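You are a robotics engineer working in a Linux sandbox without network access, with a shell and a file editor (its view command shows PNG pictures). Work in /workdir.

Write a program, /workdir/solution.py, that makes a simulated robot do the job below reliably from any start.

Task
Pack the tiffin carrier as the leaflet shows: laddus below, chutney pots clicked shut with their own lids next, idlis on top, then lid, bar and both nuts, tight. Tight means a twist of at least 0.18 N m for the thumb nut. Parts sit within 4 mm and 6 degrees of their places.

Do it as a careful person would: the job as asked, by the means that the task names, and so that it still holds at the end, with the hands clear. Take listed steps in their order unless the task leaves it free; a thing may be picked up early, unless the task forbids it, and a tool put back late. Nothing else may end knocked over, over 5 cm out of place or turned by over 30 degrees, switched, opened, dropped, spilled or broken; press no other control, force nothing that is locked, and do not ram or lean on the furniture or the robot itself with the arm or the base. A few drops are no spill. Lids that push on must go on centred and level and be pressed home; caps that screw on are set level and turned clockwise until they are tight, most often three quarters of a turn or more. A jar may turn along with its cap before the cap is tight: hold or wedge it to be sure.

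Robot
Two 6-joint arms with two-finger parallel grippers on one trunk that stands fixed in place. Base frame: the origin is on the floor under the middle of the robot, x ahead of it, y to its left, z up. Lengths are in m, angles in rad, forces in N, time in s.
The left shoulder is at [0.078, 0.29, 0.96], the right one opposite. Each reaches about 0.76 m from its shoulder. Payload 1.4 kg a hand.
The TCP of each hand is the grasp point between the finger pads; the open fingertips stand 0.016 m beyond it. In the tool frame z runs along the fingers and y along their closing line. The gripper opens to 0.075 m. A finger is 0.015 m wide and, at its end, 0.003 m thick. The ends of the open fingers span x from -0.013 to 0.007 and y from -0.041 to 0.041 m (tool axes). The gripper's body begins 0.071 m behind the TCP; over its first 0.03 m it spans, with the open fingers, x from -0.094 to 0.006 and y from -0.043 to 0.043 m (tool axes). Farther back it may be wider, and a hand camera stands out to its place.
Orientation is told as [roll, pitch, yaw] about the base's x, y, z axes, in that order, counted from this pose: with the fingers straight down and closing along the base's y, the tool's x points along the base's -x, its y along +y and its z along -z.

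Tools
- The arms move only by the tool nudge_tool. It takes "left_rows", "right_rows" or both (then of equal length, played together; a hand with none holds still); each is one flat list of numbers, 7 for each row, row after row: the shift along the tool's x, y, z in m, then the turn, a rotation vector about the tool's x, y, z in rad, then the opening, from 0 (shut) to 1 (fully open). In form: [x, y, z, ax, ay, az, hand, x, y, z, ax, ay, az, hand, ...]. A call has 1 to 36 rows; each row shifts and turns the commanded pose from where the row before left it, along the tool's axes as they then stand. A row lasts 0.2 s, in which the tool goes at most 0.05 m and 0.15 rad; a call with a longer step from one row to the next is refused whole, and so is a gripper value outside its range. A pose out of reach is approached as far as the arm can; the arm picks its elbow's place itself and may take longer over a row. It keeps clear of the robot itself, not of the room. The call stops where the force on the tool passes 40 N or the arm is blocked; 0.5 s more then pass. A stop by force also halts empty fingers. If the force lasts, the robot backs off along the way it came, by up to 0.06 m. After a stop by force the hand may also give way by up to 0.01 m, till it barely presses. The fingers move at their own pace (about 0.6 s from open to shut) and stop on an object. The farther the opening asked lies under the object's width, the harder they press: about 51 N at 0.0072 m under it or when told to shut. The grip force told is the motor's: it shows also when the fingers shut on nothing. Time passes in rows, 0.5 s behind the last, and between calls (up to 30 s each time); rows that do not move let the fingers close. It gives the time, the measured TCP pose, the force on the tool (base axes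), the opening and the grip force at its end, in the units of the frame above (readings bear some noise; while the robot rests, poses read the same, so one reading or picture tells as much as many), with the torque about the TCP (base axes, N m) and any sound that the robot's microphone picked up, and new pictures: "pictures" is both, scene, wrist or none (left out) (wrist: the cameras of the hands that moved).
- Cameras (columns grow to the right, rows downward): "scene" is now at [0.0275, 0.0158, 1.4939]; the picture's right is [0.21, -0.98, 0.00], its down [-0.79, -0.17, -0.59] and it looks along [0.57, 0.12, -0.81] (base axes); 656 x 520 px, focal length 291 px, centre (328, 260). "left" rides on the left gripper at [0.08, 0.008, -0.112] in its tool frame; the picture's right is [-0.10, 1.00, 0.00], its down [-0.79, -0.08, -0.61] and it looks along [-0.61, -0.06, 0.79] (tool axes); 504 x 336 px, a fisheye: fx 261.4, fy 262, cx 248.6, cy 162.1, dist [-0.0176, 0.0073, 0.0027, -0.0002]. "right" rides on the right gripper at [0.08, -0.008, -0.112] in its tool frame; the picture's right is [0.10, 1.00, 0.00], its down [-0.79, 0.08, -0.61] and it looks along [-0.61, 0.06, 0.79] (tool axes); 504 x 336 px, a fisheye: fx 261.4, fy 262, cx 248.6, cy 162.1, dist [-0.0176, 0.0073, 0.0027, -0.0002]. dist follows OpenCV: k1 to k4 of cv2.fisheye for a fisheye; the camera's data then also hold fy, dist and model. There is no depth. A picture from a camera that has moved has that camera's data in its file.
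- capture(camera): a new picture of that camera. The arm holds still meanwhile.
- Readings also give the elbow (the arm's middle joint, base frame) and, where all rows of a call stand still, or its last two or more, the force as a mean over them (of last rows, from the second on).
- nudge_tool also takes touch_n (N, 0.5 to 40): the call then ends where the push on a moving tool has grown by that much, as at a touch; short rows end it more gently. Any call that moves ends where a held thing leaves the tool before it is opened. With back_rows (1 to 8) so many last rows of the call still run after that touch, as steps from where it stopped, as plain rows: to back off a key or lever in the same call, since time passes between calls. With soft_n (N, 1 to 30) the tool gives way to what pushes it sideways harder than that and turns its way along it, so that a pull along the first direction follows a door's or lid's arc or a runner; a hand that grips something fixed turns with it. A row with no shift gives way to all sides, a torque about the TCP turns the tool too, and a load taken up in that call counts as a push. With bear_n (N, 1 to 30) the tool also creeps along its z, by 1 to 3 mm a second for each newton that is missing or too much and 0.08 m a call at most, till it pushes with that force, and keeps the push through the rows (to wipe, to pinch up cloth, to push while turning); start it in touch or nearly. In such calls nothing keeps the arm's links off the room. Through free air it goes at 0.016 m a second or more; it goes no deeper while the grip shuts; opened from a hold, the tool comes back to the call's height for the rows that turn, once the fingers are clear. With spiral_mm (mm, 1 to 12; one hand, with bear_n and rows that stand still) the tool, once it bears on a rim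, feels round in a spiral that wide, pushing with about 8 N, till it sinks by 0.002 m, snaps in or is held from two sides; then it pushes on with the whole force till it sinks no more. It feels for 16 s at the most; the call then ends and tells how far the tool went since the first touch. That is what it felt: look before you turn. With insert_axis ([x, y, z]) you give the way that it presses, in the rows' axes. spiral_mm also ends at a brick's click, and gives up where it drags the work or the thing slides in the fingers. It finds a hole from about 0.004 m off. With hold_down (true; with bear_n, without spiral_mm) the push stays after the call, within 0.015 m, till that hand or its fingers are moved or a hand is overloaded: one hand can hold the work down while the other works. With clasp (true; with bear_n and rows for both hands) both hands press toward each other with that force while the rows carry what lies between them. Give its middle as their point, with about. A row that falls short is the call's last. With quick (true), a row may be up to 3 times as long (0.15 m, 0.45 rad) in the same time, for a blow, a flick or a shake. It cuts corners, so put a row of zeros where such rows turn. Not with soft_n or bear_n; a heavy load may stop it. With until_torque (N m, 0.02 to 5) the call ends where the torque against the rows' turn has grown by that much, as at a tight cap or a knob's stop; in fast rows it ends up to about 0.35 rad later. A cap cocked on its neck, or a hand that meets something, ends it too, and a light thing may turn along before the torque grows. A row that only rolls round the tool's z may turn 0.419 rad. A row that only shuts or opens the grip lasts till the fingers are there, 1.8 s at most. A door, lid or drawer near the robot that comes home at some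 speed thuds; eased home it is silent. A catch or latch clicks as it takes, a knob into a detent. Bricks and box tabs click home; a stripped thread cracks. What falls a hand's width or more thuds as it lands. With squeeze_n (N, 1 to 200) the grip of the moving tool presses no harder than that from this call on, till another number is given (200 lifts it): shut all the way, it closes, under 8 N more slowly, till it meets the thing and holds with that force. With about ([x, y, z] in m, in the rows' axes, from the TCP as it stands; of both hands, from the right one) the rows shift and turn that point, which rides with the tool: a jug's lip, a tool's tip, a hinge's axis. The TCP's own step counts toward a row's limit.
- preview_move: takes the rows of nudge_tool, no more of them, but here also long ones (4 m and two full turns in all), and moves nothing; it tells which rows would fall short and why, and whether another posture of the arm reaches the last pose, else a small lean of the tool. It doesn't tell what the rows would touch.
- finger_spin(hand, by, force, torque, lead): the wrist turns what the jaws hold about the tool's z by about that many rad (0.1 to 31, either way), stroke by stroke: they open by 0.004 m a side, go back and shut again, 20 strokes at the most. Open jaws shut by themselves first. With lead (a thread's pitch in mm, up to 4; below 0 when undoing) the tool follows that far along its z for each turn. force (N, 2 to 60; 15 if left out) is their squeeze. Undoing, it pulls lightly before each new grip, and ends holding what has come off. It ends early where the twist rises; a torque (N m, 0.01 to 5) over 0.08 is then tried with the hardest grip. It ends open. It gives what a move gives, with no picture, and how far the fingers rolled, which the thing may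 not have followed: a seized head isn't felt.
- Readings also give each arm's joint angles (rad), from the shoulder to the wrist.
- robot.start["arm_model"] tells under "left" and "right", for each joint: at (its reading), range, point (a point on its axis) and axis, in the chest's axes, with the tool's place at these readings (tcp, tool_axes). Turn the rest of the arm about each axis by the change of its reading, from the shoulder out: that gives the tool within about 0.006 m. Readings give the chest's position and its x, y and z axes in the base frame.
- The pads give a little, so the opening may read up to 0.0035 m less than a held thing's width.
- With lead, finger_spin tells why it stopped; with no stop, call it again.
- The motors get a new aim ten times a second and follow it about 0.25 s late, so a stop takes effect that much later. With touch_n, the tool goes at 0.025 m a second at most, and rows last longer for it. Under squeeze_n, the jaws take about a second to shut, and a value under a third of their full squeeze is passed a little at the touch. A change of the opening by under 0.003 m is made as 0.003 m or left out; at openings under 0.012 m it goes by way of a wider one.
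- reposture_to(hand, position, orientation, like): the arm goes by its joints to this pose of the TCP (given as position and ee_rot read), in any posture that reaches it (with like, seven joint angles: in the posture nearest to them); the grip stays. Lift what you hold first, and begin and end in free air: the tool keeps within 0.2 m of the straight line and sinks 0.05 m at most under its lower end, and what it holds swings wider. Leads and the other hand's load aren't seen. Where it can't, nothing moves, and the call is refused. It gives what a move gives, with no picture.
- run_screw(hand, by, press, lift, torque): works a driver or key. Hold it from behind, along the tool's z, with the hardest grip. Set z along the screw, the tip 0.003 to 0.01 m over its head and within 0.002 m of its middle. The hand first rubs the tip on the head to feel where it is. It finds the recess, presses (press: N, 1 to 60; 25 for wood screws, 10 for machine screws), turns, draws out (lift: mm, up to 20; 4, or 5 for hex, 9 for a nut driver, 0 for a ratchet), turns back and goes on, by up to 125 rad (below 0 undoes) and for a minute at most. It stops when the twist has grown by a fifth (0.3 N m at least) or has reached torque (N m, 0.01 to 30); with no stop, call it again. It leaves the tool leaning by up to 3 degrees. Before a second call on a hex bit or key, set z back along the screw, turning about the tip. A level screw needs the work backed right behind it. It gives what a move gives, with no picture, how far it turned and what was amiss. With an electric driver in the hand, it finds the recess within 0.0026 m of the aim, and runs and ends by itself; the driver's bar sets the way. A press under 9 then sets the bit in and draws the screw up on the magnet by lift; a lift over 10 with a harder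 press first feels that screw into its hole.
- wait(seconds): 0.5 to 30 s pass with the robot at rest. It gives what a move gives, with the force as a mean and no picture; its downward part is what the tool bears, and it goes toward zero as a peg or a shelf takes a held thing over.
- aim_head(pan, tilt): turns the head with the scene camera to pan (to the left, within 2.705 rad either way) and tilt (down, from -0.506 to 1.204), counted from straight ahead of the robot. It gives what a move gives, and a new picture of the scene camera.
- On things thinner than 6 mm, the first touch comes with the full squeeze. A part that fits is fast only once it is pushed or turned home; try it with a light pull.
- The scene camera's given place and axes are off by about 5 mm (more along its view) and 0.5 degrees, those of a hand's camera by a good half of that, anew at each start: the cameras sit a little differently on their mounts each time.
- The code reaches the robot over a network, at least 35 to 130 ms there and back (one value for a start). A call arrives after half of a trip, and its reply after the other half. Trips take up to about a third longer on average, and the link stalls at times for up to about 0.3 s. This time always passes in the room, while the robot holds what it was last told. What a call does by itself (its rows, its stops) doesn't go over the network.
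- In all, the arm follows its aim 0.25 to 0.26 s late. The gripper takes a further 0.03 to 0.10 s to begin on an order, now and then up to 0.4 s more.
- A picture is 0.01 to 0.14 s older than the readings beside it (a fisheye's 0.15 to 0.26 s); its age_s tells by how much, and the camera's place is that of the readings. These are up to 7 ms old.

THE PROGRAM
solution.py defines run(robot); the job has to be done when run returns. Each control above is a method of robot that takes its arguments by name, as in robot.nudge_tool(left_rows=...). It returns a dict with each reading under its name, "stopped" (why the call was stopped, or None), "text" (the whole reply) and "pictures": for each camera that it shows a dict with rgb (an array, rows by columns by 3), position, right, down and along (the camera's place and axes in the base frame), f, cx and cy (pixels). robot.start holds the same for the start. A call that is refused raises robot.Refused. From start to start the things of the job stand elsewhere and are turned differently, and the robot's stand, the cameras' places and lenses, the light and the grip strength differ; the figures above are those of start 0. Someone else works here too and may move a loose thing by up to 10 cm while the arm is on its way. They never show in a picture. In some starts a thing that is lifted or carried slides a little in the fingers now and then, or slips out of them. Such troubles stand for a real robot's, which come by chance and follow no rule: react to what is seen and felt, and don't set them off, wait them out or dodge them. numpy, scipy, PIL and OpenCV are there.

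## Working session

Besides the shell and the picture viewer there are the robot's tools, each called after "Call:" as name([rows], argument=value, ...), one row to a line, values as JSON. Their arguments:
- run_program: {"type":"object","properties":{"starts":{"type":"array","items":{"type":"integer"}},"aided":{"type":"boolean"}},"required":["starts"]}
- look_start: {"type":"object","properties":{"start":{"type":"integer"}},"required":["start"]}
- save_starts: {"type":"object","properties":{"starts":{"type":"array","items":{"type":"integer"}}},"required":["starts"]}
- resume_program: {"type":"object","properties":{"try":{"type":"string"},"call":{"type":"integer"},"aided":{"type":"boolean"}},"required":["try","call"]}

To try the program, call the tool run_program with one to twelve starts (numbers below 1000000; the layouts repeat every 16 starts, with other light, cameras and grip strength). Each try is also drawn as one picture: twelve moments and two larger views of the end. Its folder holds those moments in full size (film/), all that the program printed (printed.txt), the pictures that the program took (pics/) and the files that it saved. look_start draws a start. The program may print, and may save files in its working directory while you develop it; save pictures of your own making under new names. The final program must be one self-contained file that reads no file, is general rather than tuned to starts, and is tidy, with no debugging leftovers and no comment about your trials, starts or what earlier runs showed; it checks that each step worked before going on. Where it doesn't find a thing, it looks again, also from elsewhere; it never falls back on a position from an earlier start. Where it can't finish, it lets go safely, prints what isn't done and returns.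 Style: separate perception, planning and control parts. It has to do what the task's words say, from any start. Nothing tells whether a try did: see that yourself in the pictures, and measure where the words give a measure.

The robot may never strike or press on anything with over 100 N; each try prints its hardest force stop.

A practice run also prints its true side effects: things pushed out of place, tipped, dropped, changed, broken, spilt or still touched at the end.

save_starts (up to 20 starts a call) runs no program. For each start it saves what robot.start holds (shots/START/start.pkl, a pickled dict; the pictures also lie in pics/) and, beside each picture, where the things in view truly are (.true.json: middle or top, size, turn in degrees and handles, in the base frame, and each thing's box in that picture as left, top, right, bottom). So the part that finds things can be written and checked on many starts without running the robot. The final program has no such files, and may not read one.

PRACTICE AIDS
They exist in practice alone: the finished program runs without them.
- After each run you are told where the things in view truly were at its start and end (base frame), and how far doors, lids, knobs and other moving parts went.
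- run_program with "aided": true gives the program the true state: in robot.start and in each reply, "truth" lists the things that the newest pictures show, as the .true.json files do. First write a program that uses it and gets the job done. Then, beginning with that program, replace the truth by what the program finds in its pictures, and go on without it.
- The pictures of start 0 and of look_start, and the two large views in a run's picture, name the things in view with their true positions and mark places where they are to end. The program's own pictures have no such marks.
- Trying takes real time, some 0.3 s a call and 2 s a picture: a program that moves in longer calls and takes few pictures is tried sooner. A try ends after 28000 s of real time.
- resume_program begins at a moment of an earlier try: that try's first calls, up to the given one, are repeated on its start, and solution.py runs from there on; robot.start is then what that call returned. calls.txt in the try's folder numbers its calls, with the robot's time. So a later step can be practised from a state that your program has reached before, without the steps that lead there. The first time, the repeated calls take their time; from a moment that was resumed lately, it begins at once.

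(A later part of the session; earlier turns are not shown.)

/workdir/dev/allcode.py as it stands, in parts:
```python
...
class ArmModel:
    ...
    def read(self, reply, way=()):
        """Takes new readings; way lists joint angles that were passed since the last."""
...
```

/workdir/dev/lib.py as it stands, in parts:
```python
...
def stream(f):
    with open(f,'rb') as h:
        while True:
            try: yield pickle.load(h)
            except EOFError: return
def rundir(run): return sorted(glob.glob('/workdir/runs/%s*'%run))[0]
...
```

```bash
cd /workdir/runs; cat 011_start1/log.txt | cut -c1-220 | head -90; cat 011_start1/calls.txt | head -20
```

```text
[2]   move l 21 [136. 479. 989.] err [-3.7 -1.6 -0.8] 1.1deg dq [ 2. -6. 10.  2. 18. -0.] bend 1.67 F [0.2, -1.2, -1.6] w 75.0
[4]   move r 13 [ 211. -300. 1000.] err [0.8 0.2 0.3] 0.4deg dq [ 3.  7. -5.  2.  1. -3.] bend 1.75 F [0.7, -0.8, 0.7] w 75.0
[5] look s cam 0.0mm 0.00deg 
[6]   move r 15 [ 263. -181.  929.] err [-1.9 -1.3 -1.5] 0.7deg dq [-4.  0.  6.  1. -6.  2.] bend 1.74 F [1.2, -0.2, 0.9] w 75.0
[7] look r cam 17.6mm 3.73deg tra:97(2.1,0.2) fra:89(1.3,0.2)
[8]   move r 7 [ 271. -196.  937.] err [ 0.2 -0.7  0.2] 0.3deg dq [ 0. -3.  2. -1.  4. -2.] bend 1.69 F [-0.9, 0.1, 0.1] w 75.0
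[9] look r cam 1.4mm 0.25deg tra:99 fra:87
[10]   move r 26 [ 238. -105.  974.] err [-0.8 -0.1 -0.5] 0.2deg dq [ 2.  1.  2.  1. -0. -1.] bend 1.63 F [-0.1, 0.6, 0.1] w 75.0
[11] look r cam 6.9mm 0.19deg tra:97(1.0,0.1) fra:58
[12]   move r 10 [ 211. -173.  950.] err [-0.8 -0.1  0.4] 0.2deg dq [-1. -7.  3.  1. -2. -1.] bend 2.15 F [-1.6, -1.9, -0.6] w 75.0
[13] look r cam 1.6mm 0.70deg tra:93 fra:50
[14]   move r 33 [ 213. -276.  912.] err [-1.2  0.4  0.3] 0.3deg dq [ 5. -1. -2.  6.  3.  7.] bend 2.32 F [-0.4, -0.4, -0.5] w 75.0
[15] look r cam 1.5mm 0.11deg tra:90
[16]   move r 18 [ 348. -182.  886.] err [-0.7 -0.9 -0.5] 0.1deg dq [-2. -1.  4. -1. -1. -2.] bend 1.61 F [-0.9, -0.2, -0.1] w 75.0
[17] look r cam 1.4mm 0.11deg tra:89 fra:75
[18]   move r 12 [ 410. -168.  842.] err [-0.5 -0.5 -0.9] 0.3deg dq [-2.  2.  2.  0. -2. -0.] bend 0.79 F [0.8, -0.3, 0.7] w 75.0
[19] look r cam 1.0mm 0.54deg tra:98 fra:78 idl:100 idl:75 idl:69 idl:92 greC:97 red:100 gre:90 bar:61(0.9,0.0)
[20]   move r 21 [ 277. -142.  888.] err [-2.3 -1.5 -2.2] 0.7deg dq [ 3.  1.  4.  8.  2. 11.] bend 2.32 F [-1.4, -1.8, -1.2] w 75.0
[21] look r cam 1.1mm 0.17deg tra:89 idl:69 idl:93 idl:72 greC:82 red:98 gre:100 bar:81 redC:75
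[23]   move r 41 [ 306. -259.  905.] err [ 0.6 -0.7  1. ] 0.3deg dq [-4. -4.  0. -1. -1. -4.] bend 2.29 F [-1.8, 0.4, -1.5] w 75.0
[24] look r cam 0.5mm 0.17deg tra:90 fra:85 lad:78(1.0,0.0) idl:75 idl:75 idl:72 idl:72 greC:57 red:100 gre:100 bar:78 redC:55 lad:100(2.7,0.0) lad:100(2.7,0.0) lad:100(3.3,0.0) nut!16
[25]   move r 24 [ 397. -178.  889.] err [ 0.1 -0.5 -0.9] 0.5deg dq [ 0.  2.  1. -2.  2. -7.] bend 1.45 F [-0.1, -0.4, 0.4] w 75.0
[26] look r cam 0.9mm 0.10deg tra:100 fra:81 idl:66 idl:100 greC:82 red:100 gre:100 bar:73 redC:65
[27]   move r 19 [ 471. -186.  865.] err [-0.   0.2  0.4] 0.1deg dq [ 0. -2.  2. -1. -1.  2.] bend 0.67 F [-3.4, -0.4, -0.3] w 75.0
[28] look r cam 1.1mm 0.30deg tra:100 idl:91 idl:72 greC:100 red:95 bar:64(0.8,0.1) redC:76 lad:94
[29]   move r 22 [ 312. -182.  884.] err [ 0.7 -0.7 -1.4] 0.5deg dq [-6.  8. -4.  1. -4.  0.] bend 1.72 F [-0.7, -0.5, -0.7] w 75.0
[30] look r cam 0.9mm 0.18deg tra:100 fra:82 lad:81 idl:75 idl:94 idl:60 idl:94 greC:62 red:100 gre:100 bar:91(1.0,0.4) redC:55 lad:97 lad:100 nut:55(1.2,0.0)
[31]   move r 21 [ 265. -221.  895.] err [0.4 0.2 1.3] 0.3deg dq [-0. -6. -0.  1. -0. -2.] bend 2.39 F [0.2, -1.7, -0.4] w 75.0
[32] look r cam 0.2mm 0.15deg tra:100 fra:69 lad:88 idl:72 idl:72 idl:72 greC:60 gre:100 bar:72 redC:55 lad:78 lad:100 lad:100
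[34]   move r 42 [ 273. -132.  864.] err [0.4 0.5 1.7] 0.3deg dq [-1. -5. -3.  3. -3. -1.] bend 2.24 F [1.1, -0.6, 0.2] w 75.0
[35] look r cam 0.9mm 0.17deg tra:87 idl:69 idl:72 idl:100 idl:69 greC:90 red:85 gre:91 bar:91 redC:85 lad:97 lad:100 lad:60 nut:62
[36]   move r 32 [315.   4. 955.] err [-0.1 -0.1 -0.6] 0.2deg dq [ 0.  2. -0.  1. -0. -1.] bend 1.20 F [1.9, 2.0, 0.8] w 75.0
[37] look r cam 0.5mm 0.28deg tra:100 tra:70(1.9,0.0) fra:58(1.8,0.7) bar:90
[38]   move r 26 [281. 108. 988.] err [-0.2 -0.2  0.3] 0.2deg dq [ 1. -2.  2.  0.  2.  3.] bend 0.74 F [0.7, 0.9, 0.0] w 75.0
[39] look r cam 0.4mm 0.25deg tra:100 lad:100(2.1,0.0) idl:88 idl:100 idl:88 greC:67 bar:91 redC!31 lad:81 lad:62
[40]   move r 21 [ 210. -301. 1000.] err [-0.  -0.7 -0.4] 0.3deg dq [-6.  4. -0.  1. -3. -6.] bend 1.68 F [-1.5, 1.0, -2.7] w 75.0
[41]   move l 14 [293. 418. 919.] err [-1.1 -0.4 -1.1] 0.5deg dq [0. 5. 0. 4. 1. 2.] bend 1.76 F [-1.2, -0.2, -0.7] w 75.0
[42] look l cam 11.7mm 3.17deg tra:74(1.0,0.1)
[43]   move l 8 [294. 412. 953.] err [ 1.3 -0.4 -0.9] 0.2deg dq [ 3.  4. -1. -3. -2.  0.] bend 1.60 F [-1.7, -0.1, -1.3] w 75.0
[44] look l cam 2.8mm 0.55deg tra:78
[45]   move l 25 [228. 434. 946.] err [-0.1  0.5  0.2] 0.1deg dq [-3.  1. -2.  1. -2. -2.] bend 2.13 F [2.2, -0.1, -0.5] w 75.0
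[46] look l cam 3.5mm 1.00deg tra:82
[48]   move l 34 [228. 421. 912.] err [-0.4  0.3 -0.3] 0.2deg dq [-1.  1. -1.  1.  2. -0.] bend 2.25 F [2.4, -0.4, -0.6] w 75.0
[49] look l cam 1.6mm 1.30deg tra:66
[50]   move l 11 [279. 366. 880.] err [-0.1 -0.3  0. ] 0.3deg dq [ 6. -1.  1.  2.  7.  6.] bend 2.40 F [-0.5, 0.8, -1.8] w 75.0
[51] look l cam 2.7mm 0.63deg tra:62
[52]   move l 20 [378. 438. 881.] err [-0.1  0.1 -0.4] 0.3deg dq [-3. -1.  3. -3. -4.  2.] bend 1.52 F [-2.0, -1.6, -0.4] w 75.0
[53] look l cam 2.5mm 0.50deg tra:72
[54]   move l 18 [332. 427. 866.] err [-0.6 -0.9 -0.6] 0.5deg dq [-2.  1.  2. -2. -7. -9.] bend 2.27 F [0.4, 0.1, -0.4] w 75.0
[55] look l cam 3.3mm 0.66deg tra:100 tin:85 tin:78 tin:93 lid:75
[57]   move l 35 [324. 408. 865.] err [-0.2 -0.3 -1.1] 0.3deg dq [-1.  2.  1. -1. -4.  1.] bend 2.31 F [1.3, -1.0, -0.1] w 75.0
[58] look l cam 2.2mm 0.24deg tra:100(1.7,0.1) fra:91(1.4,0.2) tin:69(2.4,0.2) tin:83(2.4,0.2) tin:87(1.9,0.0) lid:95(1.7,0.1)
[59]   move l 21 [425. 464. 854.] err [ 0.3 -1.  -0.5] 0.3deg dq [ 2.  1.  1. -1. -2. -3.] bend 0.72 F [1.2, -0.5, 0.4] w 75.0
[60] look l cam 2.7mm 0.72deg tra:100 tin:88 tin:80 tin:93 lid:86
[61]   move l 20 [302. 120. 966.] err [-1.4 -0.5  0.4] 0.6deg dq [ 0. -1. -1.  5. -5. 10.] bend 1.52 F [2.0, -1.1, -0.1] w 75.0
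[62] look l cam 1.9mm 0.30deg tra:98 lad:81 idl:88 idl:84 idl:84 gre:100 bar:73 redC:55 lad:78 lad:66 tin:79(1.0,0.0)
[63]   move l 20 [284. 176. 930.] err [-0.3 -1.1  0.7] 0.2deg dq [ 5. -2. -0. -1.  1.  2.] bend 2.24 F [0.4, -1.4, 0.8] w 75.0
[64] look l cam 1.8mm 0.25deg tra:80 fra:67(3.4,2.5) lad:92 idl:85 idl:100 gre:78 bar:87 redC:61 lad:79
[66]   move l 35 [139. 480. 990.] err [-1.2 -0.1  0.3] 0.2deg dq [-7. -3.  1.  1. -4. -7.] bend 1.64 F [0.5, 0.7, 0.1] w 75.0
[66]    tray [ 376. -174.  740.] 1.4 0.00
[66]    tray [403.1 460.6 740. ] 6.8 0.00
[66]    frame [375.6  78.6 740.6] 172.2 0.00
[66]    laddu [263.9 -69.2 745.4] 0.0 0.00
[66]    idli [ 340.1 -210.8  744. ] -0.0 0.00
[66]    idli [ 341.8 -282.6  744. ] 0.0 0.00
[66]    idli [336.8 -66.9 744. ] -0.0 0.00
[66]    idli [ 338.4 -139.   744. ] -0.0 0.00
[66]    green pot lid [ 413.2 -209.2  744. ] -0.0 0.00
[66]    red pot [ 414.7 -280.9  744. ] -0.0 0.00
[66]    green pot [409.4 -65.6 744. ] -0.0 0.00
[66]    bar [ 482.7 -121.9  744. ] 91.6 0.00
[66]    red pot lid [ 411.6 -137.2  744. ] -0.0 0.00
[66]    laddu [ 265.5 -140.9  745.4] -0.0 0.00
[66]    laddu [ 267.2 -212.7  745. ] -0.0 0.00
[66]    laddu [ 268.9 -284.7  745.6] 0.0 0.00
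[66]    nut [ 483.4 -290.2  744. ] 0.0 0.00
[66]    nut [ 499.2 -234.1  744. ] -0.0 0.00
[66]    tin [486.3 397.2 744. ] 138.6 -0.05
[66]    tin [469.5 540.  744. ] 146.5 0.05
[66]    tin [335.9 379.6 744. ] 136.7 -0.29
[66]    lid [319.5 523.  744. ] 144.7 0.00
[66] left [  5.4  17.9  12.2 -30.2  -7.9  49.2] [-16.1   1.7   0.9   3.  -24.3   6.4] [ 0.   0.  -0.7  4.8  5.2  0. ] [ 1.5 -0.2  0.4  0.5  1.5  0.4] [-0.2  0.4 -0.1 -0.9  1.3  0.2] [-2.2  2.1 -1.4  1.6  4.6  3.9]
[66] right [ -2.4   1.1   8.2 -59.3 -22.   -7.5] [-23.1  -2.2  -1.5  -5.2 -19.9   2.5] [ 0.   0.9 -1.1  7.4  3.1  0. ] [ 0.8 -0.   0.1  0.4  1.4  0.5] [-0. -0. -0. -0. -0.  0.] [-0.3  5.5  1.3  1.5  2.7  2. ]
[66] CHECKPOINT surveyed
[67]   move r 18 [ 455. -115.  849.] err [ 1.8  1.4 -0. ] 0.3deg dq [ 1.  5. -8. -1. -1. -2.] bend 1.28 F [2.4, 0.9, 0.0] w 75.0
[68]      pulse [ 0.  -2.1  3.3  6.8  2.8  0. ] got [-0.  -0.6  2.1 13.7  1.3  0.2]
[69]      pulse [ 0.  -1.5  0.  -5.5  1.7  1.9] got [ -0.6  -7.5  -0.2 -12.9   2.9   0.9]
[70]      pulse [ 0.   4.9  3.2  4.  -4.1  0. ] got [ 0.1  6.3 16.3  1.5 -5.   0.5]
[71]      pulse [ 0.  -6.7 -5.3 -6.1  0.   0. ] got [  0.5 -11.    1.8  -9.3   0.1   0.3]
[72]      pulse [ 0.   1.2  0.  -4.9  3.8  0. ] got [ 0.2  0.2 -0.1 -8.8  3.9 -0.4]
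1 0.8 s reposture_to
2 6.3 s nudge_tool
3 7.0 s reposture_to
4 10.8 s nudge_tool
5 12.0 s aim_head
6 17.2 s nudge_tool
7 17.2 s capture
8 20.0 s nudge_tool
9 20.0 s capture
10 26.5 s nudge_tool
11 26.6 s capture
12 29.9 s nudge_tool
13 30.0 s capture
14 38.1 s nudge_tool
15 38.2 s capture
16 43.2 s nudge_tool
17 43.2 s capture
18 48.5 s nudge_tool
19 48.5 s capture
20 54.6 s nudge_tool
```

```bash
cd /workdir; ls runs/011_start1/pics | head -50 | tr '\n' ' '; cat dev/zoom.py dev/mont.py; cat > dev/q.py <<'E'
exec(open('/workdir/dev/lib.py').read())
for run in ('012_start11','011_start11'):
    Q=[(n,r['clock'],r['left_joint angles'],r['left_position']) for n,_,_,r in stream(rundir(run)+'/calls.pkl') if 'left_joint angles' in r and n>62]
    q=np.array([a[2] for a in Q]); print(run,len(q),(q.max(0)-q.min(0))*1e3,q.std(0)*1e3)
E
python3 dev/q.py
```

```text
000_left.json 000_left.png 000_right.json 000_right.png 000_scene.json 000_scene.png 006_scene.json 006_scene.png 009_right.json 009_right.png 011_right.json 011_right.png 014_right.json 014_right.png 016_right.json 016_right.png 019_right.json 019_right.png 022_right.json 022_right.png 025_right.json 025_right.png 028_right.json 028_right.png 032_right.json 032_right.png 036_right.json 036_right.png 039_right.json 039_right.png 042_right.json 042_right.png 045_right.json 045_right.png 049_right.json 049_right.png 053_right.json 053_right.png 056_right.json 056_right.png 060_left.json 060_left.png 062_left.json 062_left.png 065_left.json 065_left.png 069_left.json 069_left.png 071_left.json 071_left.png import cv2, numpy as np, sys, glob
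# usage: zoom.py cols size  run:pic:u:v:half ...   (u,v in the upright picture)
def crop(spec, size):
    run,pic,u,v,h=spec.split(':'); u,v,h=int(u),int(v),int(h)
    f=sorted(glob.glob(f'/workdir/runs/{run}*/pics/{pic}*.png'))[0]; im=cv2.imread(f)
    if 'scene' not in f: im=cv2.rotate(im,cv2.ROTATE_180)
    im=(255*(im/255.)**.65).astype(np.uint8); s=size/(2*h)
    out=cv2.warpAffine(im,np.array([[s,0,size/2-s*u],[0,s,size/2-s*v]]),(size,size),flags=cv2.INTER_CUBIC)
    cv2.putText(out,spec,(5,16),0,0.5,(0,255,255),1); return out
cols,size=int(sys.argv[1]),int(sys.argv[2]); a=[crop(s,size) for s in sys.argv[3:]]
while len(a)%cols: a.append(a[0]*0)
cv2.imwrite('/workdir/dev/v.png',np.vstack([np.hstack(a[i:i+cols]) for i in range(0,len(a),cols)]))
import cv2, numpy as np, sys, glob
def mont(files, scale=1.5, cols=2, out='/workdir/dev/v.png', rotate=True, gamma=0.75):
    a=[]
    for f in files:
        im=cv2.imread(f)
        if rotate and 'scene' not in f: im=cv2.rotate(im,cv2.ROTATE_180)
        im=(255*(im/255.)**gamma).astype(np.uint8)
        im=cv2.resize(im,(int(504*scale),int(336*scale)),interpolation=cv2.INTER_CUBIC)
        cv2.putText(im,f.split('/')[-1][:-4],(5,20),0,0.6,(0,255,255),2); a.append(im)
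    while len(a)%cols: a.append(a[0]*0)
    cv2.imwrite(out,np.vstack([np.hstack(a[i:i+cols]) for i in range(0,len(a),cols)]))
if __name__=='__main__':
    run=sys.argv[1]; sc=float(sys.argv[2]); cols=int(sys.argv[3])
    fs=[]
    for n in sys.argv[4:]: fs+=sorted(glob.glob(f'/workdir/runs/{run}*/pics/{n}*.png'))
    mont(fs,sc,cols)
012_start11 76 [0. 2. 0. 3. 2. 0. 0.] [0.   0.98 0.   0.98 0.93 0.   0.  ]
011_start11 74 [0. 2. 0. 3. 2. 0. 0.] [0.   0.96 0.   1.03 0.87 0.   0.  ]
```

```bash
cd /workdir; cat > dev/q.py <<'E'
exec(open('/workdir/dev/lib.py').read())
for run in ('012_start11',):
    Q=[(n,r['clock'],r['left_joint angles'],r['left_position'],r['left_ft_force']) for n,_,_,r in stream(rundir(run)+'/calls.pkl') if 'left_joint angles' in r and n>60]
    for a in Q[::3]: print(a)
E
python3 dev/q.py; python3 dev/mont.py 011_start1 1.4 2 065 069 071 049
```

```text
(61, 177.2, [-1.038, -0.108, 0.0, 1.876, 1.384, 1.599, -0.143], [0.151, 0.4756, 0.9933], [-0.8, -1.3, -1.3])
(64, 182.5, [-1.038, -0.108, 0.0, 1.876, 1.384, 1.599, -0.143], [0.1511, 0.4757, 0.9934], [-1.2, 0.2, -1.9])
(67, 187.8, [-1.038, -0.108, 0.0, 1.876, 1.384, 1.599, -0.143], [0.1511, 0.4757, 0.9935], [-0.4, -0.9, -0.7])
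(70, 193.2, [-1.038, -0.108, 0.0, 1.876, 1.384, 1.599, -0.143], [0.1511, 0.4758, 0.9936], [-0.5, -0.6, -0.2])
(73, 198.5, [-1.038, -0.108, 0.0, 1.876, 1.384, 1.599, -0.143], [0.1511, 0.4758, 0.9936], [1.1, -0.3, -0.1])
(76, 203.8, [-1.038, -0.108, 0.0, 1.874, 1.384, 1.599, -0.143], [0.1513, 0.4757, 0.9937], [0.0, -0.3, 0.4])
(79, 208.8, [-1.038, -0.108, 0.0, 1.874, 1.384, 1.599, -0.143], [0.1512, 0.4757, 0.9937], [0.0, 0.0, -0.9])
(82, 213.7, [-1.038, -0.108, 0.0, 1.874, 1.384, 1.599, -0.143], [0.1512, 0.4758, 0.9938], [0.3, -0.3, -0.1])
(85, 218.4, [-1.038, -0.108, 0.0, 1.874, 1.384, 1.599, -0.143], [0.1512, 0.4758, 0.9938], [0.0, -0.6, -1.0])
(88, 221.9, [-1.038, -0.108, 0.0, 1.874, 1.384, 1.599, -0.143], [0.1513, 0.4758, 0.9938], [-0.5, -0.2, -0.7])
(91, 225.7, [-1.038, -0.108, 0.0, 1.874, 1.384, 1.599, -0.143], [0.1513, 0.4758, 0.9939], [0.4, -0.3, -0.1])
(94, 229.2, [-1.038, -0.108, 0.0, 1.874, 1.384, 1.599, -0.143], [0.1512, 0.4758, 0.9939], [-0.2, -1.3, -0.2])
(97, 232.9, [-1.038, -0.108, 0.0, 1.874, 1.384, 1.599, -0.143], [0.1512, 0.4758, 0.9939], [0.3, -0.9, -1.1])
(100, 239.7, [-1.038, -0.108, 0.0, 1.874, 1.384, 1.599, -0.143], [0.1513, 0.4758, 0.9939], [-0.2, -0.3, -0.7])
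(103, 245.7, [-1.038, -0.108, 0.0, 1.874, 1.384, 1.599, -0.143], [0.1512, 0.4759, 0.994], [0.0, 0.3, -0.1])
(106, 251.7, [-1.038, -0.108, 0.0, 1.874, 1.384, 1.599, -0.143], [0.1512, 0.4759, 0.994], [0.1, -0.7, -0.8])
(109, 257.6, [-1.038, -0.106, 0.0, 1.874, 1.384, 1.599, -0.143], [0.1512, 0.4759, 0.994], [0.3, 0.1, 0.8])
(112, 263.5, [-1.038, -0.106, 0.0, 1.873, 1.384, 1.599, -0.143], [0.1512, 0.4759, 0.994], [0.1, -1.1, -0.4])
(115, 269.5, [-1.038, -0.106, 0.0, 1.873, 1.386, 1.599, -0.143], [0.1512, 0.4759, 0.994], [-0.7, 0.0, -0.2])
(118, 274.6, [-1.038, -0.106, 0.0, 1.873, 1.386, 1.599, -0.143], [0.1512, 0.4759, 0.9941], [-0.4, 0.6, -0.5])
(121, 279.3, [-1.038, -0.106, 0.0, 1.873, 1.386, 1.599, -0.143], [0.1512, 0.4759, 0.9941], [0.1, 0.8, 0.0])
(124, 284.1, [-1.038, -0.106, 0.0, 1.873, 1.386, 1.599, -0.143], [0.1512, 0.4759, 0.9941], [0.2, 0.4, -0.2])
(127, 287.8, [-1.038, -0.106, 0.0, 1.873, 1.386, 1.599, -0.143], [0.1512, 0.4758, 0.9941], [0.5, -0.6, 0.1])
(130, 292.1, [-1.038, -0.106, 0.0, 1.873, 1.386, 1.599, -0.143], [0.1512, 0.4758, 0.9941], [0.1, 0.7, -0.8])
(133, 295.9, [-1.038, -0.106, 0.0, 1.873, 1.386, 1.599, -0.143], [0.1511, 0.4759, 0.9941], [-0.5, -0.1, 0.6])
(136, 300.3, [-1.038, -0.106, 0.0, 1.873, 1.386, 1.599, -0.143], [0.1511, 0.4758, 0.9941], [0.0, -0.5, -0.3])
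```

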